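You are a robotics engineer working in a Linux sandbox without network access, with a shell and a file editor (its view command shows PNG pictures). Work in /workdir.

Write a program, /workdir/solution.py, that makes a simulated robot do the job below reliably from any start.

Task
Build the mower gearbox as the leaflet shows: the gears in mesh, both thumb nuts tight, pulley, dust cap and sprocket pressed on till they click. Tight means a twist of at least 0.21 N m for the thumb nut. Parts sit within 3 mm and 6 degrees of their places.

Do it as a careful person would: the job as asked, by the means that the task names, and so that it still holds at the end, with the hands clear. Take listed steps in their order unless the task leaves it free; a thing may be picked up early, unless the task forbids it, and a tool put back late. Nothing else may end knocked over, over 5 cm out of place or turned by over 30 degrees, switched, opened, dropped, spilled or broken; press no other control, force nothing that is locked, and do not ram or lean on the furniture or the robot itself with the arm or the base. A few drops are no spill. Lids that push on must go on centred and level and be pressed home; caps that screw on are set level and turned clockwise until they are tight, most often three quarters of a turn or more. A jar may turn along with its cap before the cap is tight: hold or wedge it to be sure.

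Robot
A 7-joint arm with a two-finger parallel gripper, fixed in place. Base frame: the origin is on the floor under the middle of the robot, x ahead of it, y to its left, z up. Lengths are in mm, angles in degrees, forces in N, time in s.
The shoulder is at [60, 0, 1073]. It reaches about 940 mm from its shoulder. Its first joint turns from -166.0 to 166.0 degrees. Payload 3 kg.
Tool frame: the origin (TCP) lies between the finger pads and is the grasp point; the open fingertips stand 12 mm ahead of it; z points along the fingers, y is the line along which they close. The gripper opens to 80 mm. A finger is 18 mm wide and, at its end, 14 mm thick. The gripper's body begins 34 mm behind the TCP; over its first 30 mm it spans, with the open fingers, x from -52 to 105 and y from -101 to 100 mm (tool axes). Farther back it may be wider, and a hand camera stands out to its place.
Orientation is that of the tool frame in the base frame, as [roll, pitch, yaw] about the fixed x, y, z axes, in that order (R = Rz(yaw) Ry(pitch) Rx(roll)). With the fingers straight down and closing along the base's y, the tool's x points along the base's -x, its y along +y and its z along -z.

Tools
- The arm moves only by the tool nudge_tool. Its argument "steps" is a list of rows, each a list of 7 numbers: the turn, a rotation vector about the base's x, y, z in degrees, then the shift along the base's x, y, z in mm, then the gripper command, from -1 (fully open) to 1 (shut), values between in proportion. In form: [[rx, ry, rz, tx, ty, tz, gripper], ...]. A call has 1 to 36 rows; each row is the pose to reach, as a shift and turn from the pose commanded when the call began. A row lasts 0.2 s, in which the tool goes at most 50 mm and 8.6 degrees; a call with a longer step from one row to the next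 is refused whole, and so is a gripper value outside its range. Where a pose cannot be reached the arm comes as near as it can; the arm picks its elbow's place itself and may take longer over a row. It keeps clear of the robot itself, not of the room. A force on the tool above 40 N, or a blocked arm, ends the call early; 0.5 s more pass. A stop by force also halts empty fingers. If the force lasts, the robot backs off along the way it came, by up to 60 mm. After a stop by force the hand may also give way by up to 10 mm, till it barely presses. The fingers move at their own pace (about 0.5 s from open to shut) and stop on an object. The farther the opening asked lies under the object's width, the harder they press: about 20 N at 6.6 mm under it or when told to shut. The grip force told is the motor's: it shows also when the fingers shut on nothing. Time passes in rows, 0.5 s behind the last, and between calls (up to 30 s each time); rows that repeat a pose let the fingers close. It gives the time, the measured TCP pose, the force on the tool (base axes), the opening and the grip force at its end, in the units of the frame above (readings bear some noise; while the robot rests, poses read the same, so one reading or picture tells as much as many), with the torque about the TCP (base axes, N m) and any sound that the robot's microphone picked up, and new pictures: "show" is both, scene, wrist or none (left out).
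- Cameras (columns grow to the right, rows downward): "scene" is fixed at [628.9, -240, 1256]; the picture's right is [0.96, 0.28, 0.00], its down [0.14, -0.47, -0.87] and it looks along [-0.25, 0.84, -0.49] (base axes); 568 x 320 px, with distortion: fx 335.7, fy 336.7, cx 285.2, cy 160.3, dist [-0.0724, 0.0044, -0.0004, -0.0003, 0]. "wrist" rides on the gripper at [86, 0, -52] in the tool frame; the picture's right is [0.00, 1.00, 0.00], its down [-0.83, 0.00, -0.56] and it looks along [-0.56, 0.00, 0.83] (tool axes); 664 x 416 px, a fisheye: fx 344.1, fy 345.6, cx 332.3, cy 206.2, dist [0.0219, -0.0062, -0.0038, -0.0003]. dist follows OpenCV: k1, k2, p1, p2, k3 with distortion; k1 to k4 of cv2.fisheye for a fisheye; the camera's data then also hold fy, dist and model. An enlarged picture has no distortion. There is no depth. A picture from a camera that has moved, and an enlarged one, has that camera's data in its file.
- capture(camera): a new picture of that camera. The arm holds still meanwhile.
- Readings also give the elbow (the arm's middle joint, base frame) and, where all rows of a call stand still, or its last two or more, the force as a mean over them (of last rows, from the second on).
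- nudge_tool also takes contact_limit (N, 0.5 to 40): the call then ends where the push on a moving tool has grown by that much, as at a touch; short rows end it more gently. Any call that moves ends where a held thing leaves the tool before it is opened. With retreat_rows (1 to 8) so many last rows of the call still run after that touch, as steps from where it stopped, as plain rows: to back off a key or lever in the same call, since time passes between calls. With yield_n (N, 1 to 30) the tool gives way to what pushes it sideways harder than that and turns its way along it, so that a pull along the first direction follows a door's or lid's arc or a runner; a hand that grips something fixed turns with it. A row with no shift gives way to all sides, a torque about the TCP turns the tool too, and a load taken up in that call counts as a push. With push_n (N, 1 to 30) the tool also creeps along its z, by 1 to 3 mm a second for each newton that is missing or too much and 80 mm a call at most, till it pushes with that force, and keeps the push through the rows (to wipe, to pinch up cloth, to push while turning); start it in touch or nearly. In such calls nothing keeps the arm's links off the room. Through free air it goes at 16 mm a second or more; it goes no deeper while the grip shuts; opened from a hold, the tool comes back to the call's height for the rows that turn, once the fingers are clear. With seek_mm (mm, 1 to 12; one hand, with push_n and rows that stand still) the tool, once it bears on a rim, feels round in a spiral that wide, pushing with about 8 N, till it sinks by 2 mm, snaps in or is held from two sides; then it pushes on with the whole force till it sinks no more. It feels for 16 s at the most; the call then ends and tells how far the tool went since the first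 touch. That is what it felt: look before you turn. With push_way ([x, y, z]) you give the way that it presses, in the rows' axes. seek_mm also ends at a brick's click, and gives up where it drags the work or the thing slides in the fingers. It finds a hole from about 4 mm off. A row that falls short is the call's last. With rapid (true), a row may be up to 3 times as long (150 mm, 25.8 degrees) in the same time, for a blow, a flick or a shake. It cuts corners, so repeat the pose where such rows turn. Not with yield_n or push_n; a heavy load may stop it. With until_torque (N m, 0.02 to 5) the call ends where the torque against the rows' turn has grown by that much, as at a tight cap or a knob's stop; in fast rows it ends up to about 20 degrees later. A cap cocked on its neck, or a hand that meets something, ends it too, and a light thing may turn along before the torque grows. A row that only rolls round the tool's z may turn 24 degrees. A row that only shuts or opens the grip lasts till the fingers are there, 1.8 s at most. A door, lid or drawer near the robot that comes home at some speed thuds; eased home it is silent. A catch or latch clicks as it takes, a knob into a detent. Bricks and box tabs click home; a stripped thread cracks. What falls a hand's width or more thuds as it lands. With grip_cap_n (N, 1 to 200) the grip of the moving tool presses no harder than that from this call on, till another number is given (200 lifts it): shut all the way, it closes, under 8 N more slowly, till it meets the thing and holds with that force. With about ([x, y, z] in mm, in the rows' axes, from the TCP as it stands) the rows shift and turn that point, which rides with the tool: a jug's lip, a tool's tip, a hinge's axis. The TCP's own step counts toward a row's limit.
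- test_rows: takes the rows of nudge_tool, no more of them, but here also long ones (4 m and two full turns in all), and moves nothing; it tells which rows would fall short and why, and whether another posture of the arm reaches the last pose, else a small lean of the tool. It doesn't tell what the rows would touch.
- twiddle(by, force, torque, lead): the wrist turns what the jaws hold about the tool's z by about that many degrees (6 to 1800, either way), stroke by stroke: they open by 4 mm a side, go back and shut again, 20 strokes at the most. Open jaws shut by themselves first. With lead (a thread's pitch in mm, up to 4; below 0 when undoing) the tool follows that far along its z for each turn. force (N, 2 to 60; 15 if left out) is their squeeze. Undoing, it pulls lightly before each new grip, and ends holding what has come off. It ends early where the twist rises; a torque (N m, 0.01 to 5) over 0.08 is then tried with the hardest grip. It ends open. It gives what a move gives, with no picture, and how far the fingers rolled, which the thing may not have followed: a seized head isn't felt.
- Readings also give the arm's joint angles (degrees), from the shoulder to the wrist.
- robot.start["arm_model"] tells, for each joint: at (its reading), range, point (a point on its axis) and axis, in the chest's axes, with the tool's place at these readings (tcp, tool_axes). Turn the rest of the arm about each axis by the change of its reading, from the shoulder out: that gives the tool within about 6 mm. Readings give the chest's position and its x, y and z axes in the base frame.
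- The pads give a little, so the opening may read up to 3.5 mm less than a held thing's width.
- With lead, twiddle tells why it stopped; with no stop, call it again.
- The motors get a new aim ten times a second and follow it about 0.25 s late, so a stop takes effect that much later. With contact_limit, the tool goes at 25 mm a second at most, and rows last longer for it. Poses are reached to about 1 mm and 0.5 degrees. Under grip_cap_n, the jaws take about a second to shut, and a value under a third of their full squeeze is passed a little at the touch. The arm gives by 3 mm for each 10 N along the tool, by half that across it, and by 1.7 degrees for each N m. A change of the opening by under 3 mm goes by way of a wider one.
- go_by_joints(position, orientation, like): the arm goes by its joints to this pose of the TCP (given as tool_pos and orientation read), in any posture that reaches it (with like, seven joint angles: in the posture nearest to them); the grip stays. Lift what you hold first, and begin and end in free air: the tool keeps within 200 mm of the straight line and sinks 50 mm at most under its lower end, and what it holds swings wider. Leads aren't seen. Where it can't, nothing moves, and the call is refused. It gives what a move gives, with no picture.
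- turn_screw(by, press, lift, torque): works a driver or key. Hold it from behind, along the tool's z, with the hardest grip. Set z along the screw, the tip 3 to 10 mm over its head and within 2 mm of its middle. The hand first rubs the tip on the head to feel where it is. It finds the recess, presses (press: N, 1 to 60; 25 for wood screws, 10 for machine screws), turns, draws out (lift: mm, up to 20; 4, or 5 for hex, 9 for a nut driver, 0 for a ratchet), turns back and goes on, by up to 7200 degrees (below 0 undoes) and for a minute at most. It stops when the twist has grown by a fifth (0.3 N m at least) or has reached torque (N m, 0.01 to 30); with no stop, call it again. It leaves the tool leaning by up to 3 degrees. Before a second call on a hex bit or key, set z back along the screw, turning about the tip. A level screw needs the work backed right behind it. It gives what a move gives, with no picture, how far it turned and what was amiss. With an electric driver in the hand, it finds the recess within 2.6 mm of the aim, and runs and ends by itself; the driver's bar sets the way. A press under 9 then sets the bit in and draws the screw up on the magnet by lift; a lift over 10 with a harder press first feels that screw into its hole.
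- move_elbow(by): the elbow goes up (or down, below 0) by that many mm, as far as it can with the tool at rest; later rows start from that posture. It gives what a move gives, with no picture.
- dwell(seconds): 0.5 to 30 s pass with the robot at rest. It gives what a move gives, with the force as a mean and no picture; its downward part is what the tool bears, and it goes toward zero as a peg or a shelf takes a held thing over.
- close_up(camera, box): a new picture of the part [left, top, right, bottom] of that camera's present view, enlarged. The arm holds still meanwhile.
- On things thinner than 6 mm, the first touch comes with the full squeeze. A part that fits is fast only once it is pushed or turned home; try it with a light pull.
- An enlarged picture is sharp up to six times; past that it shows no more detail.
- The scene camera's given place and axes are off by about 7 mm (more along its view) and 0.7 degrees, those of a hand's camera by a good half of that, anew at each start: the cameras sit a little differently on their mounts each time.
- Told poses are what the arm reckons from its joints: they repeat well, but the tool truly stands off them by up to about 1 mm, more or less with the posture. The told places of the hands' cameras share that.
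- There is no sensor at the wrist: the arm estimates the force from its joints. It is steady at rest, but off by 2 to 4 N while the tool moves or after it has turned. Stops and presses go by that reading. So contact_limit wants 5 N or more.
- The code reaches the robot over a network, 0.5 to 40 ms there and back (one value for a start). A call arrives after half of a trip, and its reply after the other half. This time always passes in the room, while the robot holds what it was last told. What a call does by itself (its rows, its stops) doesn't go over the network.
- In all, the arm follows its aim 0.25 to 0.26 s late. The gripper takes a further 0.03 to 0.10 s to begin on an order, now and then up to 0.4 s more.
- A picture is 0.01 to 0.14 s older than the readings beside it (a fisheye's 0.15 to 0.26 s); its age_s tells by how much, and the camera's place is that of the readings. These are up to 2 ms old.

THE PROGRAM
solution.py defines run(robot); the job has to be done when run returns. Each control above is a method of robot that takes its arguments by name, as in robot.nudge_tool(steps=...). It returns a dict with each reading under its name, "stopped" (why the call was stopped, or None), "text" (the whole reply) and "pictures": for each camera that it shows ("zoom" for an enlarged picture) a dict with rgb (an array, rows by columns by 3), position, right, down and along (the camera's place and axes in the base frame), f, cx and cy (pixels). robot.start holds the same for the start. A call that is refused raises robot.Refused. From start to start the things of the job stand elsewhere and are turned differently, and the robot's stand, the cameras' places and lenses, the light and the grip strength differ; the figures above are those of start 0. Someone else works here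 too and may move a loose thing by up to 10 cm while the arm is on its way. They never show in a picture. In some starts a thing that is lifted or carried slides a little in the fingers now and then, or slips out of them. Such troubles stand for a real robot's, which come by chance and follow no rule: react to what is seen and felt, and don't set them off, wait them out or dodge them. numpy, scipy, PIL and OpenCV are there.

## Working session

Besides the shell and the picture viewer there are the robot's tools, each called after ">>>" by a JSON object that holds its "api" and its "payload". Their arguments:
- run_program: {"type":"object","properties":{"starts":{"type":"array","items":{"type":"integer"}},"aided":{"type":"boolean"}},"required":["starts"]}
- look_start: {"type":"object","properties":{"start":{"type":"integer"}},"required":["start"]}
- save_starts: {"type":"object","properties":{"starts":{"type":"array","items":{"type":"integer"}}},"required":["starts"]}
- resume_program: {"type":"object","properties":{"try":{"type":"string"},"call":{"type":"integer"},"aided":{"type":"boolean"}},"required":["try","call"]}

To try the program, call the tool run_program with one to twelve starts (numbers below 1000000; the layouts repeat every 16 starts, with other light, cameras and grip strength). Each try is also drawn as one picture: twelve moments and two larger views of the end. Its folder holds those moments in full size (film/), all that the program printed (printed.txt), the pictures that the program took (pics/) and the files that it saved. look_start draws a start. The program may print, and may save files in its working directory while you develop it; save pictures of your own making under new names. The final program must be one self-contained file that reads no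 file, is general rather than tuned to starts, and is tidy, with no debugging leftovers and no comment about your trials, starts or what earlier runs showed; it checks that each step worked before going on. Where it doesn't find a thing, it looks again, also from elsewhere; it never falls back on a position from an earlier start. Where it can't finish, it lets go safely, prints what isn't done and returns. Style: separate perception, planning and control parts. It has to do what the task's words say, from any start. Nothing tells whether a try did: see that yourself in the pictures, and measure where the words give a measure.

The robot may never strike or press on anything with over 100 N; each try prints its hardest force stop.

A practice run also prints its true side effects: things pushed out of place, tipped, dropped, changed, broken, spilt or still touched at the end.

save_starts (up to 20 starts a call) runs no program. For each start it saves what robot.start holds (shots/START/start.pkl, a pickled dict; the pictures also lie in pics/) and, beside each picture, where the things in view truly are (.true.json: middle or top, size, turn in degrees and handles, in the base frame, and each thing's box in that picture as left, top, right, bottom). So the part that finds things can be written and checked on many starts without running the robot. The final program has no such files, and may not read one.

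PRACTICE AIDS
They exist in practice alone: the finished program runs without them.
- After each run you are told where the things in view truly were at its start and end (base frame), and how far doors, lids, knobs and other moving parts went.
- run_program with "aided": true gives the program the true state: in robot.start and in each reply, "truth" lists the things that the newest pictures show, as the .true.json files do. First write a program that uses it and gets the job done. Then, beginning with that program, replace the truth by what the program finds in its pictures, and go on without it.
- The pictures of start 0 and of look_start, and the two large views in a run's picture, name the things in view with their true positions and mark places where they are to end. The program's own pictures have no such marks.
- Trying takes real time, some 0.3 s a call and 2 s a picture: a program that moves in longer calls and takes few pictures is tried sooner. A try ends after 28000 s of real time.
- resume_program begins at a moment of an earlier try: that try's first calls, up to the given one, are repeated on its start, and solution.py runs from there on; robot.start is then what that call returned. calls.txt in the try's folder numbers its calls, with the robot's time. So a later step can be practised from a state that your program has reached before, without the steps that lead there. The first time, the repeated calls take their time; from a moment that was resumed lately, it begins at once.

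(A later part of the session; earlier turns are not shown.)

```bash
cd /workdir; cat src/e4_handler.py src/e5_fitter.py src/f_builder.py
```

```text
class Handler:
    """Takes parts, carries them and lets them go."""

    TOUCH = 9.0
    PAD_GIVE = 1.0
    LIFT = 28.0

    def __init__(self, mover, scene):
        self.mover, self.arm, self.scene = mover, mover.arm, scene
        self.origin = None          # the stand in which the held part was taken, and the part as it lay
        self.lost = None            # the kind of a part that got away, and where

    def go(self, pose, angles):
        """Travels to a pose, in the posture nearest to these joint angles."""
        angles, reached = self.mover.kinematics.solve(pose[None], angles)
        arrived = reached[0] and self.mover.travel(Terrain(self.scene), pose, angles[0])
        self.check_hold()
        if not arrived:
            raise Trouble("the arm found no way")

    def check_hold(self):
        if self.mover.has_lost_hold:
            place = carry(self.arm.pose, self.mover.held.middle)
            self.lost = self.mover.held.kind, np.r_[place[:2], self.scene.floor_under(place)]
            self.mover.held = None
            raise Trouble("the part slipped out of the fingers")

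    def rise(self, height, off=None):
        """Takes the hand up, with what it holds or `off` a part that stays."""
        self.arm.move(shifted(self.arm.aim, height * approach_of(self.arm.aim, off)), stride=15)

    def take(self, part, transfer, views):
        """Grips a loose part, after a last look at it from over the grasp, and lifts it."""
        arm, pick, kind = self.arm, transfer.pick, part.kind
        height = max(carry(part.pose, kind.skin)[:, 2].max() - pick.pose[2, 3], 0) + 35
        self.go(shifted(pick.pose, height * approach_of(pick.pose, part)), pick.angles)
        arm.move(opening=pick.opening, rest=2)
        goal = shifted(pick.pose, self._last_look(part, views))
        if not arm.move(goal, stride=10, contact_limit=self.TOUCH):
            if np.linalg.norm((arm.pose - goal)[:3, 3]) > 3:
                self.rise(height, part)
                raise Trouble("the fingers met something")
            self.rise(1)
        arm.move(opening=0, rest=1)
        if abs(arm.width + self.PAD_GIVE - transfer.grasp.width) > 3.5:
            self.let_go(pick.opening, height, part)
            raise Trouble("the fingers did not close on the part")
        self.scene.loose.remove(part)
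        miss = carry(inverse(arm.pose), goal[:3, 3]) * (1, 0, 1)
        self.mover.held, self.origin = Part(kind, shifted(inverse(transfer.grasp.pose), miss)), (pick, part)
        self.rise(self.LIFT)
        self.check_hold()

    def _last_look(self, part, views):
        """How far the part lies from where it was seen before."""
        view, screens = self.mover.snap(part.middle, part.kind.size + 12), self.scene.screens(part.middle, part)
        seen = fit_part([view], part.kind, part.pose, 1.5, (1, 1, 1, 0.01, 0.01, 0.05), screens)
        if seen.support < 0.55 * part.support or np.linalg.norm(seen.middle - part.middle) > 4:
            raise Trouble("the part is no longer where it was")
        return fit_part([*views, view], part.kind, part.pose, 1.5, blockers=screens).middle - part.middle

    def let_go(self, opening, height, part=None):
        self.arm.move(opening=opening, rest=1)
        self.mover.held = None
        self.rise(height, part)

    def set_down(self, place, resting):
        """Lowers the held part onto a free spot till it touches, and lets it go."""
        arm = self.arm
        self.go(shifted(place.pose, 30 * UP), place.angles)
        if arm.move(shifted(place.pose, 8 * UP), stride=5, contact_limit=self.TOUCH):
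            arm.move(shifted(place.pose, -10 * UP), stride=2, contact_limit=6)
        self.check_hold()
        self.rise(0.8)
        self.scene.loose.append(resting)
        if resting.tilt > 5 * DEG:
            arm.move(opening=arm.width + 5, rest=10)
        self.let_go(place.opening, resting.kind.height + 25, resting)

    def put_back(self):
        """Puts the held part back where it was taken."""
        pick, part = self.origin
        held = self.mover.held
        axis = part.axis * np.sign(part.axis @ pick.pose[:3, :3] @ held.axis)
        pose = stood_on(pick.pose, held, part.middle - axis * held.kind.height / 2, axis)
        free = Terrain(self.scene).room(shifted(pose, 2 * UP)[None], hand_points(pick.opening), 1)[0]
        self.set_down(replace(pick, pose=pose) if free else pick, part)


class Fitter:
    """Puts the part in the hand on its seat, and makes it fast there."""

    HOME = 4.0          # a part that is this near its seat drops the rest of the way
    TIGHT = 0.36        # N m
    NUT_HOME = 1.2      # a nut that is seen this near its seat bears on the bridge
    NUT_GRIP = 18.0     # the height over a nut's foot at which it is turned

    def __init__(self, handler, scout):
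        self.handler, self.scout = handler, scout
        self.mover, self.arm, self.scene = handler.mover, handler.arm, handler.scene

    def place(self, seat, stand):
        """Puts the held part on its mate and lets it go; gives the part as it should stand then."""
        for spiral in (3, 4, 6):
            goal = self._line_up(seat, stand)
            self.arm.clicked = False
            if self._insert(seat, goal, spiral):
                break
            self.handler.rise(max(seat.entry + 12 - seat.z - self._gap(goal), 4))
            self.handler.check_hold()
        else:
            raise Trouble("the part does not go on")
        part = replace(self.mover.held, pose=self.arm.pose @ self.mover.held.pose)
        if seat.kind is NUT:
            self.arm.twiddle(360, 15, self.TIGHT)
        self.handler.let_go(max(stand.opening, self.arm.opening), 45)
        return part

    def _line_up(self, seat, stand):
        """Holds the part over its mate and looks at both; gives the tool's pose with the part on its seat."""
        arm, scene, kind = self.arm, self.scene, seat.kind
        self.handler.go(shifted(stand.pose, UP * (seat.entry - seat.z + 12 + 0.8 * min(kind.radius, 25))), stand.angles)
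        view = self.mover.snap(carry(arm.pose, self.mover.held.pose[:3, 3]), min(kind.height + 35, 80) if kind.round else 200)
        self.handler.check_hold()
        held = find_held(view, self.mover.held, arm.pose)
        log('held',held.middle-self.mover.held.middle,held.axis-self.mover.held.axis,round(held.support,2),round(held.length))
        if held.support < 0.28:
            raise Trouble("the part's place in the fingers is not clear")
        turned_by = angle_between(arm.pose[:3, :3] @ held.axis, UP)
        self.mover.held = held
        if turned_by > (4 if kind is NUT else 25) * DEG:
            raise Trouble("the part has turned in the fingers")
        blockers = [*replace(held, pose=arm.pose @ held.pose).solids, *scene.blockers()]
        offset = find_mate(view, *seat.mate(scene), blockers) if kind.round else np.zeros(3)
        log('mate',scene.bench[:3,:3].T@offset)
        goal = seating_pose(scene, seat, arm.pose, held)
        if not Terrain(scene).room(shifted(goal, self.HOME * UP)[None], hand_points(round(arm.width) + 6), 1)[0]:
            raise Trouble("the hand has no room at the seat with this hold")
        return shifted(goal, offset)

    def _gap(self, goal):
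        return (self.arm.pose - goal)[2, 3]

    def _insert(self, seat, goal, spiral):
        """Pushes the part onto its mate, feeling for the way where it bears on a rim; True where it went on."""
        arm, depth = self.arm, seat.entry - seat.z
        arm.move(shifted(goal, UP * (depth + 12)), shifted(goal, UP * (depth + 3)), stride=5, rest=1,
                 contact_limit=self.handler.TOUCH)
        if self._gap(goal) > depth + 8:
            return False
        arm.press(8, rest=int(depth / 1.5) + 6)
        log('gap',self._gap(goal).round(1))
        if seat.kind is NUT:
            return not arm.press(8, rest=10, seek_mm=spiral) and self._gap(goal) < depth + 1.5
        enough = depth - 3 if seat.kind in PRESS_ONS else self.HOME
        for _ in range(3):
            self.handler.check_hold()
            gap = self._gap(goal)
            if gap < enough:
                break
            if seat.kind in SHAFTS and gap < depth - 1.5:
                self._wiggle(carry(arm.pose, self.mover.held.pose[:3, 3]))
            elif gap < depth - 3:
                arm.press(10, rest=int(gap / 1.5) + 6)
            if self._gap(goal) > enough:
                arm.press(10, rest=15, seek_mm=spiral)
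            log('gap',self._gap(goal).round(1))
            if self._gap(goal) > gap - 1.5:
                break
        if self._gap(goal) >= enough:
            return False
        for force in (14, 20) if seat.kind in PRESS_ONS else ():
            if not arm.clicked:
                arm.press(force, rest=12)
        return True

    def _wiggle(self, foot):
        """Turns a shaft to and fro under a light push, so that its teeth find the gaps of the next gear."""
        angles = np.r_[np.arange(1, 9), np.arange(7, -9, -1), np.arange(-7, 1)] * 1.2 * DEG
        self.arm.press(6, *(turned(self.arm.aim, angle * UP, foot) for angle in angles))

    def secure(self, seat, part):
        """Sees that a part that was let go on its mate is home and fast, and notes it as fitted."""
        part = self._inspect(seat, part)
        if seat.kind is NUT:
            part = self._tighten(seat, part)
        elif seat.kind in PRESS_ONS and not self.arm.clicked:
            part = self._press_home(seat, part)
        if seat.gap_of(self.scene, part) > SEATED:
            self.scene.loose.append(part)
            raise Trouble("the part is not home")
        pose = self.scene.place(seat.x, 0, seat.z)
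        spin = heading_of(part.pose[:3, 0]) - heading_of(pose[:3, 0]) if part.kind.gears else 0
        self.scene.fitted.append(replace(part, pose=pose @ pose_of(turn(spin * UP))))

    def _inspect(self, seat, part):
        """The part as it stands on its mate, from where the hand is and, in doubt, from two more sides."""
        scene, kind = self.scene, seat.kind
        views, seen = [self.mover.snap(part.middle, kind.size + 25)], None
        for more in (False, True):
            views += self.scout.near_views(part.middle, kind.size + 25) if more else []
            seen = find_on_mate(views, part, scene.place(seat.x, 0, seat.z), seat.entry - seat.z, scene.blockers())
            gap = seat.gap_of(scene, seen)
            log('seated',carry(inverse(scene.bench),seen.pose[:3,3])-(seat.x,0,seat.z),round(seen.tilt/DEG,1),round(seen.support,2),round(seen.length))
            if seen.plausible and gap < (np.inf if more or kind is NUT else SEATED):
                return seen
        self.handler.lost = kind, part.middle
        raise Trouble("the part did not stay on its seat")

    def _stand_over(self, seat, part, height, width):
        """Takes the hand over a seat with the fingers down and this far apart; gives its pose at a height there."""
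        planner = TransferPlanner(self.mover.kinematics, self.scene, part, self.scene.place(seat.x, 0, seat.z))
        stand = planner.reach_down(height, width)
        if stand is None:
            raise Trouble("the hand has no room at the seat")
        self.handler.go(shifted(stand.pose, 55 * UP), stand.angles)
        self.arm.move(opening=width, rest=2)
        return stand.pose

    def _tighten(self, seat, nut):
        """Screws a nut down till it is seen home, and once more from there with the hardest grip.

        The last round ends at a twist well over the one required: that asked for, or that at which the pads slip.
        """
        for _ in range(7):
            gap = max(seat.gap_of(self.scene, nut), 0)
            pose = self._stand_over(seat, nut, self.NUT_GRIP, 2 * NUT.radius + 12)
            self.arm.move(shifted(pose, UP * gap), stride=10, contact_limit=self.handler.TOUCH)
            for _ in range(1 + int(gap / 2.5)):
                if self.arm.twiddle(720 if gap < self.NUT_HOME else 1080, 60, self.TIGHT):
                    break
            self.handler.rise(45)
            nut = self._inspect(seat, nut)
            if max(gap, seat.gap_of(self.scene, nut)) < self.NUT_HOME:
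                return nut
        self.scene.loose.append(nut)
        raise Trouble("the nut does not come tight")

    def _press_home(self, seat, part):
        """Presses a part down its shaft with the shut fingertips till it clicks."""
        arm = self.arm
        pose = self._stand_over(seat, part, part.kind.height + FINGER_REACH + 2, 0)
        arm.move(shifted(pose, UP * (max(seat.gap_of(self.scene, part), 0) + 4)), stride=10, contact_limit=self.handler.TOUCH)
        for force in (12, 22, 30):
            if not arm.clicked:
                arm.press(force, rest=15)
        self.handler.rise(55)
        arm.move(opening=FULL_OPENING, rest=2)
        return self._inspect(seat, part)


class Builder:
    """Works through the leaflet, and tries each step again till it has worked."""

    TRIES = 20

    def __init__(self, robot):
        self.mover = Mover(robot)
        self.scout = Scout(self.mover)
        self.scene = self.handler = self.fitter = None
        self.to_do = leaflet_order(-1)

    def prepare(self):
        self.scout.explore()
        self.scene, self.to_do = self.scout.scene, leaflet_order(self.scout.belt_side)
        self.handler = Handler(self.mover, self.scene)
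        self.fitter = Fitter(self.handler, self.scout)

    def fill_next_seat(self):
        seat, reason = self.to_do[0], "it kept needing another hold"
        for _ in range(self.TRIES):
            try:
                if self.mover.held:
                    self.handler.put_back()
                if self._advance(seat):
                    self.to_do.pop(0)
                    return
            except Trouble as trouble:
                reason = trouble
                if isinstance(trouble, Deadlock):
                    break
                log('TROUBLE',trouble)
        raise Trouble(f"the {seat} could not be fitted: {reason}")

    def _planner(self, part, seat):
        return TransferPlanner(self.mover.kinematics, self.scene, part, self.scene.place(seat.x, 0, seat.z))

    def _advance(self, seat):
        """Brings a part one transfer nearer to the seat; True once it is fitted."""
        if self.handler.lost:
            lost, self.handler.lost = self.handler.lost, None
            self.scout.search(*lost)
        part, aside = self._choose(seat)
        place, kind = part.middle, part.kind
        views = self.scout.locate(part)
        log('locate',part.kind.name,carry(inverse(self.scene.bench),part.middle).round(),part.middle-place,round(part.support,2),round(part.tilt/DEG),len(views))
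        if not views:
            self.scout.search(kind, place)
            return False
        if not aside and seat.gap_of(self.scene, part) < (np.inf if kind in (NUT, *PRESS_ONS) else SEATED):
            self.scene.loose.remove(part)
            self.mover.arm.clicked = False
            self.fitter.secure(seat, part)
            return True
        transfer = self._planner(part, seat).clearing() if aside else self._planner(part, seat).plan()
        if transfer is None:
            raise Trouble("there is no way to take the part")
        log('transfer',round(transfer.grasp.lean/DEG),transfer.grasp.width,transfer.grasp.pose[:3,3],round(transfer.pick.cost,1),round(transfer.place.cost,1),transfer.resting and round(transfer.resting.tilt/DEG))
        self.scene.failed_picks.append(transfer.pick.pose)
        self.handler.take(part, transfer, views)
        if transfer.resting:
            self.handler.set_down(transfer.place, transfer.resting)
        else:
            self.fitter.secure(seat, self.fitter.place(seat, transfer.place))
        self.scene.failed_picks.pop()
        return not transfer.resting

    def _choose(self, seat):
        """The part to take next, and whether it is only in the way of the one that is wanted."""
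        scene = self.scene
        if all(part.kind is not seat.kind for part in scene.loose):
            self.scout.search(seat.kind)
        parts = [part for part in scene.loose if part.kind is seat.kind]
        if not parts:
            raise Deadlock("no such part was found")
        foot = scene.place(seat.x, 0, seat.z)[:3, 3]
        for part in parts:
            if part.distance(foot) < 40:
                return part, False
        planners = {part: self._planner(part, seat) for part in parts}
        direct = {part: planners[part].direct(part) for part in parts}
        for part in sorted(parts, key=lambda part: direct[part].cost if direct[part] else 50 + part.tilt):
            if direct[part] or planners[part].plan():
                return part, False
        return self._hindrance(parts, seat) or (parts[0], False)

    def _hindrance(self, parts, seat):
        """A loose part that keeps the hand from one of these parts or from the seat, with True; or None."""
        foot = self.scene.place(seat.x, 0, seat.z)[:3, 3]
        for part in parts:
            nearness = {other: min(other.distance(foot), other.distance(part.middle))
                        for other in self.scene.loose if other is not part}
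            near = [other for other in sorted(nearness, key=nearness.get) if nearness[other] < 130]
            cleared = replace(self.scene, loose=[other for other in self.scene.loose if other not in near])
            if near and TransferPlanner(self.mover.kinematics, cleared, part, pose_of(self.scene.bench[:3, :3], foot)).plan():
                return next(((other, True) for other in near if self._planner(other, seat).clearing()), None)
        return None

    def withdraw(self):
        """Lets go of anything still held, and takes the hand clear."""
        arm = self.mover.arm
        if self.mover.held:
            try:
                self.handler.put_back()
            except Trouble:
                arm.move(shifted(arm.aim, -300 * UP), stride=5, contact_limit=8)
                self.handler.let_go(arm.width + 10, 40)
        arm.move(shifted(arm.aim, 100 * UP))


def run(robot):
    builder = Builder(robot)
    try:
        builder.prepare()
        while builder.to_do:
            builder.fill_next_seat()
        print("The gearbox is built.")
    except (Trouble, robot.Refused) as trouble:
        print(f"Stopped: {trouble}. Not done: {'; '.join(map(str, builder.to_do))}.")
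    finally:
        builder.withdraw()
```

```bash
cd /workdir; cat src/d1_kin.py src/d2_paths.py src/d3_grasps.py
```

```text
class Kinematics:
    """Where the arm's links are at given joint angles, and the angles for a pose of the tool."""

    REST = np.radians([0, 20, 0, 110, 0, 65, 0])
    STIFFNESS = np.array([0, 0, 1, 0, 0.1, 0, 0])
    MARGIN = np.radians([5, 5, 5, 6, 5, 6, 8])

    def __init__(self, start):
        model = start["arm_model"]
        chest = pose_of(np.array(start["chest axes"]).T, start["chest position"])
        self.at = np.radians(model["at"])
        self.low, self.high = np.radians(model["range"]).T + [self.MARGIN, -self.MARGIN]
        self.points = carry(chest, model["point"])
        self.axes = unit(np.array(model["axis"]) @ chest[:3, :3].T)
        self.tool = pose_of(Rotation.from_euler("xyz", start["orientation"], degrees=True).as_matrix(),
                            start["tool_pos"])
        self.shoulder = self.points[0]

    def forward(self, angles):
        """For rows of joint angles: the tool's poses, and a point on each joint's axis and that axis."""
        chain, points, axes = np.tile(np.eye(4), (len(angles), 1, 1)), [], []
        for point, axis, angle in zip(self.points, self.axes, (angles - self.at).T):
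            points.append(carry(chain, point))
            axes.append(chain[:, :3, :3] @ axis)
            rotation = turn(np.outer(angle, axis))
            chain = chain @ pose_of(rotation, point - rotation @ point)
        return chain @ self.tool, np.stack(points, 1), np.stack(axes, 1)

    def solve(self, poses, seed=None):
        """Elbow-up joint angles for each pose, and whether they reach it."""
        if seed is None:
            angles = np.tile(self.REST, (len(poses), 1))
            angles[:, 0] = heading_of(poses[:, :3, 3] - 150 * poses[:, :3, 2] - self.shoulder)
            middle = (self.low[6] + self.high[6]) / 2
            roll = angles[:, 0] - heading_of(poses[:, :3, 1]) + np.pi / 2
            angles[:, 6] = middle + wrapped(roll - middle)
        else:
            angles = np.array(np.broadcast_to(seed, (len(poses), 7)))
        for step in range(30):
            tool, points, axes = self.forward(angles)
            error = np.c_[(poses[:, :3, 3] - tool[:, :3, 3]) / 300,
                          turn_vector(poses[:, :3, :3] @ np.swapaxes(tool[:, :3, :3], 1, 2))]
            jacobian = np.concatenate([np.cross(axes, tool[:, None, :3, 3] - points) / 300, axes], axis=2)
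            pull = self.STIFFNESS * (self.REST - angles) * (0.3 if step < 18 and seed is None else 0)
            wanted = error - np.einsum("nji,nj->ni", jacobian, pull)
            pinned = (angles <= self.low) | (angles >= self.high)
            free = jacobian * np.where(pinned, 0.02 if step % 3 else 1, 1)[..., None]
            normal = np.swapaxes(free, 1, 2) @ jacobian + 2e-3 * np.eye(6)
            change = pull + (free @ np.linalg.solve(normal, wanted[..., None]))[..., 0]
            change /= np.maximum(1, np.abs(change).max(1, keepdims=True) / 0.4)
            angles = np.clip(angles + change, self.low, self.high)
        reached = (np.linalg.norm(error[:, :3], axis=1) < 1 / 300) & (np.linalg.norm(error[:, 3:], axis=1) < 0.3 * DEG)
        return angles, reached & (angles[:, 3] > 36 * DEG)



class Terrain:
    """How high things stand over each spot of the table, also with them grown sideways by some margins."""

    PITCH = 1.5
    AREA = ((-720, 720), (-600, 480))
    MARGINS = (0.7, 2.2, 4.5, 9.0, 18.0, 36.0, 66.0)
    GAP = 0.7

    def __init__(self, scene, without=None):
        self.to_bench = inverse(scene.bench)
        self.corner = np.array(self.AREA)[:, 0]
        grid = plan_grid(*self.AREA, self.PITCH, 1000)
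        heights = np.full(grid.shape[:2], TABLE_Z, np.float32)
        for solid in scene.obstacles(without):
            solid = solid.moved(self.to_bench)
            reach = (np.abs(solid.pose[:3, :3]) @ solid.half)[:2] + self.PITCH
            (left, top), (right, bottom) = (self._cells(solid.pose[:2, 3] + side * reach) for side in (-1, 1))
            window = np.s_[top:bottom + 1, left:right + 1]
            enter, leave = solid.crossing(grid[window], -UP)
            heights[window] = np.maximum(heights[window], np.where(enter < leave, 1000 - enter, TABLE_Z))
        self.maps, grown = [], 0
        for margin in self.MARGINS:
            cells = int(np.ceil(margin / self.PITCH)) - grown
            heights = cv2.dilate(heights, cv2.getStructuringElement(cv2.MORPH_ELLIPSE, (2 * cells + 1,) * 2))
            self.maps.append(heights)
            grown += cells

    def _cells(self, points):
        limit = np.ptp(self.AREA, axis=1) / self.PITCH
        return np.clip((points[..., :2] - self.corner) / self.PITCH + 0.5, 0, limit).astype(np.int32)

    def headroom(self, points, level):
        """How far points lie over what stands within the margin of that level."""
        points = points @ self.to_bench[:3, :3].T + self.to_bench[:3, 3]
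        cells = self._cells(points)
        return points[..., 2] - self.maps[level][cells[..., 1], cells[..., 0]]

    def room(self, poses, points, levels=5):
        """For each pose of a body: how many of the margins its points keep, 0 where they touch."""
        kept, left = np.zeros(len(poses), int), np.arange(len(poses))
        for level in range(levels):
            chunks = np.array_split(left, len(left) * len(points) // 200000 + 1)
            left = np.concatenate([chunk[(self.headroom(carry(poses[chunk], points), level) > self.GAP).all(-1)]
                                   for chunk in chunks])
            kept[left] += 1
        return kept


@lru_cache
def hand_points(opening, coarse=False):
    """Points on the hand and its fingers, in the tool frame."""
    body = [Solid(solid.pose, solid.half + 1.5, solid.round).skin(200 if coarse else 8) for solid in HAND_BODY]
    fingers = np.vstack([solid.skin(5) for solid in finger_solids(opening)])
    tips = fingers[fingers[:, 2] > FINGER_REACH - 1]
    return np.vstack(body + ([tips] + [solid.skin(200) for solid in finger_solids(opening)] if coarse else [fingers]))


def postures(kinematics, terrain, poses, seed=None):
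    """Joint angles for each pose, and how awkward they are: infinite where the arm cannot stand so."""
    angles, reached = kinematics.solve(poses, seed)
    joints = kinematics.forward(angles)[1]
    links = np.stack([joints[:, 5], carry(poses, -WRIST_BACK * UP), 0.7 * joints[:, 5] + 0.3 * joints[:, 3]], 1)
    clear = (terrain.headroom(links, -1) > 68).all(1)
    spare = np.minimum(angles - kinematics.low, kinematics.high - angles).min(1)
    awkward = 2 * ramp(-spare, -15 * DEG, 0) + 2 * ramp(-angles[:, 3], -55 * DEG, -36 * DEG)
    return angles, np.where(reached & clear, awkward + abs(angles[:, [4, 6]]) @ (0.6, 0.1), np.inf)


def plan_route(kinematics, terrain, start, angles, goal, goal_angles, body, lowest):
    """The lowest safe swing of the joints from over one pose to over another: both its ends, and the last angles."""
    floor = -terrain.to_bench[2, 3]
    inward = [-unit((pose[:3, 3] - kinematics.shoulder) * (1, 1, 0)) for pose in (start, goal)]
    for height, drawn_in in itertools.product(range(lowest, 400, 45), (0, 60, 140)):
        ends = np.array([shifted(pose, UP * max(0, floor + height - pose[2, 3]) + way * drawn_in * is_far)
                         for pose, way, is_far in zip((start, goal), inward, np.array([angles, goal_angles])[:, 3] < 1.2)])
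        solved, reached = kinematics.solve(ends, np.array([angles, goal_angles]))
        sweep = kinematics.forward(np.linspace(*solved, 4 + int(np.abs(solved[1] - solved[0]).max() / 0.06)))[0]
        leads = np.array([shifted(pose, share * (end[:3, 3] - pose[:3, 3]))
                          for pose, end in zip((start, goal), ends) for share in (0.25, 0.5, 0.75)])
        if (reached.all() and (terrain.headroom(carry(sweep, body[::2]), 4) > 22).all()
                and terrain.room(leads, body, 1).all()):
            return ends[0], ends[1], solved[1]
    return None


def plan_carry(kinematics, terrain, start, angles, goal, goal_angles, body):
    """Poses on the straight way to a goal, just over what stands between; None where the arm cannot follow them."""
    count = 3 + int(max(np.linalg.norm((goal - start)[:3, 3]) / 20, np.abs(goal_angles - angles).max() / 0.12))
    seeds = np.linspace(angles, goal_angles, count)
    poses = kinematics.forward(seeds)[0]
    poses[0], poses[-1], poses[:, :3, 3] = start, goal, np.linspace(start[:3, 3], goal[:3, 3], count)
    poses[1:-1, 2, 3] = min(start[2, 3], goal[2, 3])
    needed = ndimage.maximum_filter1d(poses[:, 2, 3] + 22 - terrain.headroom(carry(poses, body), 3).min(1), 3)
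    needed[[0, -1]] = np.maximum(needed[[0, -1]], poses[[0, -1], 2, 3])
    poses[:, 2, 3] = np.minimum(np.maximum.accumulate(needed), np.maximum.accumulate(needed[::-1])[::-1])
    if poses[:, 2, 3].max() < max(start[2, 3], goal[2, 3]) + 130 and np.isfinite(postures(kinematics, terrain, poses, seeds)[1]).all():
        return [*poses, goal]
    return None


def plan_looks(kinematics, terrain, target, heading, slant, distance, body, unlike=None):
    """Poses (with joint angles) from which the camera sees a target, the nearest to the wanted view first."""
    turns, tips = (grid.ravel() * DEG for grid in np.meshgrid(np.arange(-180, 180, 20), (-20, -10, 0, 10, 20)))
    headings, slants = heading + turns, slant + tips
    eyes = target + distance * (level(headings) * np.sin(slants)[:, None] + UP * np.cos(slants)[:, None])
    rotations = tool_rotation(headings, CAMERA_SLANT - VIEW_RISE - slants)
    poses = pose_of(rotations, eyes - rotations @ CAMERA_PLACE)
    angles, awkward = postures(kinematics, terrain, poses)
    cost = (abs(turns) + 3 * abs(tips)) / DEG / 30 + awkward
    cost[(terrain.headroom(carry(poses, body[::2]), 4) < 25).any(1)] = np.inf
    if unlike is not None:
        cost += 10 * (angle_between(eyes - target, unlike - target) < 25 * DEG)
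    return [(poses[k], angles[k]) for k in np.argsort(cost)[:4] if np.isfinite(cost[k])]


@dataclass(eq=False)
class Grasp:
    """The tool's pose in a part's frame, the width held, the lean against the part's axis, and how poor a hold it is."""

    pose: np.ndarray
    width: float
    lean: float
    cost: float


@lru_cache
def grasps_of(kind):
    """The holds in which the pads bear on one band of the part and nothing else touches it."""
    pad_middle, pad_half = np.array([0, 0, 3.0]), np.array([7.8, 1, 8.0])
    body = hand_points(0)[(hand_points(0)[:, 2] < -32) & (hand_points(0)[:, 2] > -90) & (abs(hand_points(0)[:, 1]) < 6)]
    grasps = []
    for (width, low, high), lean in itertools.product(kind.grips, np.arange(-180, 180, 5) if kind.round else [0]):
        places = plan_grid((-12.5, 12) if lean % 180 else (0, 0), (low - 13, high + 13), 1.25)
        poses = pose_of(tool_rotation(0.0, lean * DEG), places[..., [0, 2, 1]])
        line = np.linspace(low + 0.5, high - 0.5, 40)[:, None] * UP
        borne = (abs(carry(inverse(poses), line) - pad_middle) < pad_half).all(-1)
        bearing = borne.mean(-1) * (high - low - 1)
        centres = borne @ line / np.maximum(borne.sum(-1, keepdims=True), 1)
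        off_pad = np.linalg.norm(carry(poses, pad_middle) - centres, axis=-1)
        costs = 8 / np.maximum(bearing, 1) + off_pad / 10 + abs(centres[..., 2] - kind.weight_z) / 40
        kept = costs == costs.min(1, keepdims=True)
        kept[::2, ::2] = True
        poses, costs = poses[kept & (bearing > 3.5)], costs[kept & (bearing > 3.5)]
        finger = plan_grid((-11, 10.5), (-34, FINGER_REACH + 0.5), 2.2, width / 2 + 1.2).reshape(-1, 3)[:, [0, 2, 1]]
        clear = (kind.distance(carry(poses, finger)).min(1) > 0.7) & (kind.distance(carry(poses, body)).min(1) > 3)
        grasps += [Grasp(shifted(pose, aside * EX), width, lean * DEG, cost + abs(aside) / 12)
                   for pose, cost in zip(poses[clear], costs[clear]) for aside in ([0] if kind.round else range(-30, 31, 15))]
    return grasps


@lru_cache
def releases_of(kind):
    """The tilts at which a part may be let go on a flat, each with the tilt at which it comes to rest and a cost."""
    tilts = np.arange(181)
    height = kind.depth(UP * np.cos(tilts * DEG)[:, None]) + (kind.weight_z - kind.middle[2]) * np.cos(tilts * DEG)
    rests = tilts
    for _ in tilts:
        options = np.clip(rests + np.array([[0], [-1], [1]]), 0, 180)
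        rests = options[height[options].argmin(0), tilts]
    topples, wobbles = (rests[np.minimum(tilts + margin, 180)] > rests for margin in (6, 14))
    costs = 8 * (rests > 0) + rests / 20 + abs(tilts - rests) / 6 + 20 * wobbles
    return [(tilt * DEG, rests[tilt] * DEG, costs[tilt]) for tilt in tilts[::5]
            if abs(tilt - rests[tilt]) <= 15 and not topples[tilt] and not (kind in SHAFTS and rests[tilt] == 180)]


def spins_of(kind, step=10):
    """The turns about its axis after which a part looks the same to the fingers."""
    return pose_of(turn(np.outer(np.arange(0, 360, step if kind.round else 180) * DEG, UP)))


def approach_of(pose, part=None):
    """The steepest way out from a grasp that keeps the part between the fingers, and them off a lying shaft's gears."""
    way = unit(UP - pose[..., 2:3, 1] * pose[..., :3, 1])
    if part and part.kind in SHAFTS:
        return unit(way + max(0.15 - way @ part.axis, 0) * part.axis)
    return way


@dataclass
class Stand:
    """A pose of the tool with its joint angles, its fingers' opening, and how cramped or awkward it is."""

    pose: np.ndarray
    angles: np.ndarray
    opening: float
    cost: float


def hand_height(poses, opening):
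    """The height of the hand's lowest point in each of these poses."""
    points = hand_points(opening, True)
    corners = points[spatial.ConvexHull(points).vertices]
    return (poses[:, 2, :3] @ corners.T).min(1) + poses[:, 2, 3]


def best_in_groups(costs, groups):
    """The index of the cheapest member of each group, cheapest first."""
    order = np.argsort(costs)
    return order[np.sort(np.unique(groups[order], return_index=True)[1])]


def find_stands(kinematics, terrain, poses, costs, groups, opening):
    """Of each group of poses the best one that the arm can take, cheapest first, as (index, stand)."""
    chosen = np.flatnonzero((poses[:, 2, 2] < -np.cos(70 * DEG)) & (abs(poses[:, 2, 1]) < np.sin(40 * DEG)))
    chosen = chosen[terrain.room(poses[chosen], hand_points(opening, True), 1) > 0]
    low = terrain.room(shifted(poses[chosen], -1.5 * UP), hand_points(opening, True), 2)
    total = costs[chosen] + np.choose(low, (1.5, 0.7, 0)) + 2 * abs(poses[chosen, 2, 1]) + 2 * (1 + poses[chosen, 2, 2])
    order = best_in_groups(total, groups[chosen])[:300]
    chosen, total = chosen[order], total[order]
    rooms = [terrain.room(shifted(poses[chosen], rise * approach_of(poses[chosen])), hand_points(opening))
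             for rise in (0, 20)]
    total = total + np.choose(np.minimum(*rooms), (np.inf, 3, 1.2, 0.5, 0.2, 0))
    chosen, total = chosen[np.isfinite(total)], total[np.isfinite(total)]
    if not len(chosen):
        return []
    angles, awkward = postures(kinematics, terrain, poses[chosen])
    total += awkward
    return [(chosen[k], Stand(poses[chosen[k]], angles[k], opening, total[k]))
            for k in np.argsort(total) if np.isfinite(total[k])]


@dataclass
class Transfer:
    """How a part is taken and where it is put: on its seat or, with `resting`, down again to lie as that part."""

    grasp: Grasp
    pick: Stand
    place: Stand
    resting: Part = None

    @property
    def cost(self):
        return self.pick.cost + self.place.cost


class TransferPlanner:
    """Plans how one loose part gets to its seat, by way of other holds where it lies badly."""

    def __init__(self, kinematics, scene, part, seat):
        self.kinematics, self.scene, self.part, self.seat = kinematics, scene, part, seat
        self.terrain = Terrain(scene, without=part)
        self.seatings = {}

    def plan(self):
        """The next transfer on the best way to the seat, first to a free spot where that makes it easier; or None."""
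        transfer, hardship = self.onward(self.part)
        if hardship > 0:
            for carrying in self._staged(self.part, lambda rest: rest >= self.part.tilt - 20 * DEG, 50, 6):
                if self.onward(carrying.resting)[1] < max(hardship - 2.5, 0.01):
                    return carrying
        return transfer

    def onward(self, part):
        """The best transfer that seats the part or turns it up, or None; and how much harder than usual it is."""
        direct = self.direct(part)
        if direct and direct.cost < 7:
            return direct, 0
        turning = self.turning(part)
        if turning:
            return turning, turning.place.cost - 5.5
        return direct, direct.cost - 7 if direct else np.inf

    def turning(self, part):
        """The best transfer that sets the part down again nearer to upright, and lets it go on from there; or None."""
        transfers = self._staged(part, lambda rest: rest < part.tilt - 20 * DEG, 0)
        return next((one for one in transfers if self.direct(one.resting) or self.turning(one.resting)), None)

    def clearing(self):
        """The best transfer that takes the part well away from where it lies; or None."""
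        return next(iter(self._staged(self.part, lambda rest: True, 140)), None)

    def direct(self, part):
        """The best transfer straight to the seat, or None."""
        grasps = [grasp for grasp in grasps_of(part.kind) if abs(grasp.lean) <= 60 * DEG * (part.kind in SHAFTS)]
        costs = [(grasp.lean != 0) + abs(grasp.lean) / DEG / 15 + (0 if grasp.lean else self._seating_cost(grasp))
                 for grasp in grasps]
        for grasp, pick in self._picks(part, grasps, costs)[:20]:
            if self.seating(grasp):
                pick.cost -= 0 if grasp.lean else self._seating_cost(grasp)
                return Transfer(grasp, pick, self.seating(grasp)[0])
        return None

    def seating(self, grasp):
        """The stands, best first, in which this grasp holds the part on its seat."""
        if grasp not in self.seatings:
            poses = self.seat @ spins_of(self.part.kind, 5) @ grasp.pose
            found = find_stands(self.kinematics, self.terrain, poses, np.zeros(len(poses)), np.arange(len(poses)),
                                grasp.width + 8)
            self.seatings[grasp] = [stand for _, stand in found]
        return self.seatings[grasp]

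    def reach_down(self, height, width):
        """The best stand with the fingers straight down, this far apart, at a height over the seat; or None."""
        stands = self.seating(Grasp(pose_of(tool_rotation(0.0), height * UP), width, 0.0, 0.0))
        return stands[0] if stands else None

    def _seating_cost(self, grasp):
        return min((stand.cost for stand in self.seating(grasp)), default=99)

    def _picks(self, part, grasps, costs):
        """The ways to take the part in these grasps, best first, as (grasp, stand)."""
        kind, found = part.kind, []
        frames = [kind.posed(part.middle, way * part.axis) for way in (1, -1)[:1 + kind.ends_alike]]
        frames = (np.array(frames if kind.round else [part.pose])[:, None] @ spins_of(kind)).reshape(-1, 4, 4)
        floor = carry(part.pose, kind.skin)[:, 2].min()
        for width, (play, dearer) in itertools.product({grasp.width for grasp in grasps}, ((14, 0), (6, 1.2))):
            some = [k for k, grasp in enumerate(grasps) if grasp.width == width]
            poses = (frames @ np.array([grasps[k].pose for k in some])[:, None]).reshape(-1, 4, 4)
            priors = np.repeat([costs[k] + grasps[k].cost + dearer for k in some], len(frames))
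            groups = np.add.outer([round(grasps[k].lean / DEG) * len(frames) for k in some], np.arange(len(frames))).ravel()
            heights = hand_height(poses, width + play) - floor
            able = np.flatnonzero((heights > Terrain.GAP) & (poses[:, 2, 2] < 0))
            able = able[np.unique([best_in_groups(priors[able] - gain * np.minimum(heights[able], most), groups[able])
                                   for gain, most in ((0, 0), (1, 2.4), (0.5, 7), (0.5, 16), (0.5, 40))])]
            found += [(grasps[some[able[index] // len(frames)]], stand) for index, stand
                      in find_stands(self.kinematics, self.terrain, poses[able], priors[able], groups[able], width + play)]
        for (_, stand), failed in itertools.product(found, self.scene.failed_picks):
            stand.cost += 3 * (np.abs(stand.pose - failed)[:3] < (0.3, 0.3, 0.3, 12)).all()
        return sorted(found, key=lambda pair: pair[1].cost)

    def _staged(self, part, wanted, least, headings=2):
        """Transfers, best first, to free spots at `least` this far off, where the part rests at a `wanted` tilt.

        Each hold is offered with up to so many `headings` of the part as it comes to lie.
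        """
        kind, options = part.kind, {}
        grasps = grasps_of(kind)
        poses = np.array([grasp.pose for grasp in grasps])
        for (tilt, rest, cost), side in itertools.product(releases_of(kind), (1, -1)):
            if wanted(rest):
                axis = turn(side * tilt * EY) @ UP
                lying = pose_of(turn(side * tilt * EY), UP * kind.depth(axis) - axis * kind.height / 2)
                heights, steepness = hand_height(lying @ poses, 60), -(lying @ poses)[:, 2, 2]
                costs = cost + 2 * ramp(-heights, -6, -2) + 2 * (1 - steepness)
                for k in np.flatnonzero((heights > 2) & (steepness > 0.4)):
                    if costs[k] < options.get(grasps[k], [np.inf])[0]:
                        options[grasps[k]] = costs[k], lying, side * rest
        transfers, tried = [], []
        for grasp, pick in self._picks(part, list(options), [option[0] for option in options.values()]):
            if grasp.lean not in tried and len(tried) < 5:
                tried.append(grasp.lean)
                transfers += self._set_downs(part, grasp, pick, *options[grasp][1:], least)[:headings]
        return sorted(transfers, key=lambda transfer: transfer.cost)[:3 * headings]

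    def _set_downs(self, part, grasp, pick, lying, rest, least):
        """Transfers, one for each heading and best first, that let the part go as `lying` at `least` this far away.

        The poorer the hold, the more a long way counts against it.
        """
        kind, weakness = part.kind, max(1.5 * (grasp.cost - 2), 0.1)
        spots, costs = free_spots(self.terrain, self.kinematics, part, rest)
        ways = np.linalg.norm((spots - part.middle)[:, :2], axis=1)
        costs = np.where(ways >= least, costs + weakness * ways / 40, np.inf)
        best = np.argsort(costs)[:min(14, np.isfinite(costs).sum())]
        spins = spins_of(kind, 15)
        frames = (pose_of(position=spots[best])[:, None] @ spins).reshape(-1, 4, 4)
        found = find_stands(self.kinematics, self.terrain, frames @ lying @ grasp.pose, np.repeat(costs[best], len(spins)),
                            np.arange(len(frames)), grasp.width + 14)
        axis = turn(rest * EY) @ UP
        resting = kind.posed(UP * kind.depth(axis), axis)
        transfers = [Transfer(grasp, pick, replace(stand, cost=stand.cost + weakness * abs(stand.angles - pick.angles).max()),
                              Part(kind, frames[index] @ resting)) for index, stand in found]
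        sectors = np.array([index % len(spins) // 4 for index, _ in found])
        return [transfers[k] for k in best_in_groups(np.array([transfer.cost for transfer in transfers]), sectors)]


def free_spots(terrain, kinematics, part, tilt):
    """Places on the board or the table where a part can rest at this tilt, and how cramped, far or risky each is."""
    grid = np.vstack([plan_grid((-480, 480), (-170, 80), 30).reshape(-1, 3), carry(terrain.to_bench, part.middle)])
    grid[:, 2] = 0
    on_board = BOARD.distance(grid) < 1
    grid[:, 2] = np.where(on_board, 0, TABLE_Z)
    spots = carry(inverse(terrain.to_bench), grid)

    def unevenness(reach):
        disc = np.vstack([circle(r, 8) for r in np.linspace(1, reach, 8)])
        return terrain.headroom(spots[:, None] + np.c_[disc, np.zeros(len(disc))], 1)

    flat = (abs(unevenness(part.kind.size + 12)) < 1).all(1) & (grid[:, 1] > TABLE_EDGE_Y + 80)
    costs = (6 * np.clip(-unevenness(110), 0, 30).mean(1) / 30 + 2 * (abs(unevenness(60)) > 1).mean(1)
             + abs(np.linalg.norm((spots - kinematics.shoulder)[:, :2], axis=1) - 530) / 150)
    if tilt:
        costs += 3 * ramp(-grid[:, 1], 100, 170) + ~on_board
    return spots[flat], costs[flat]
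```

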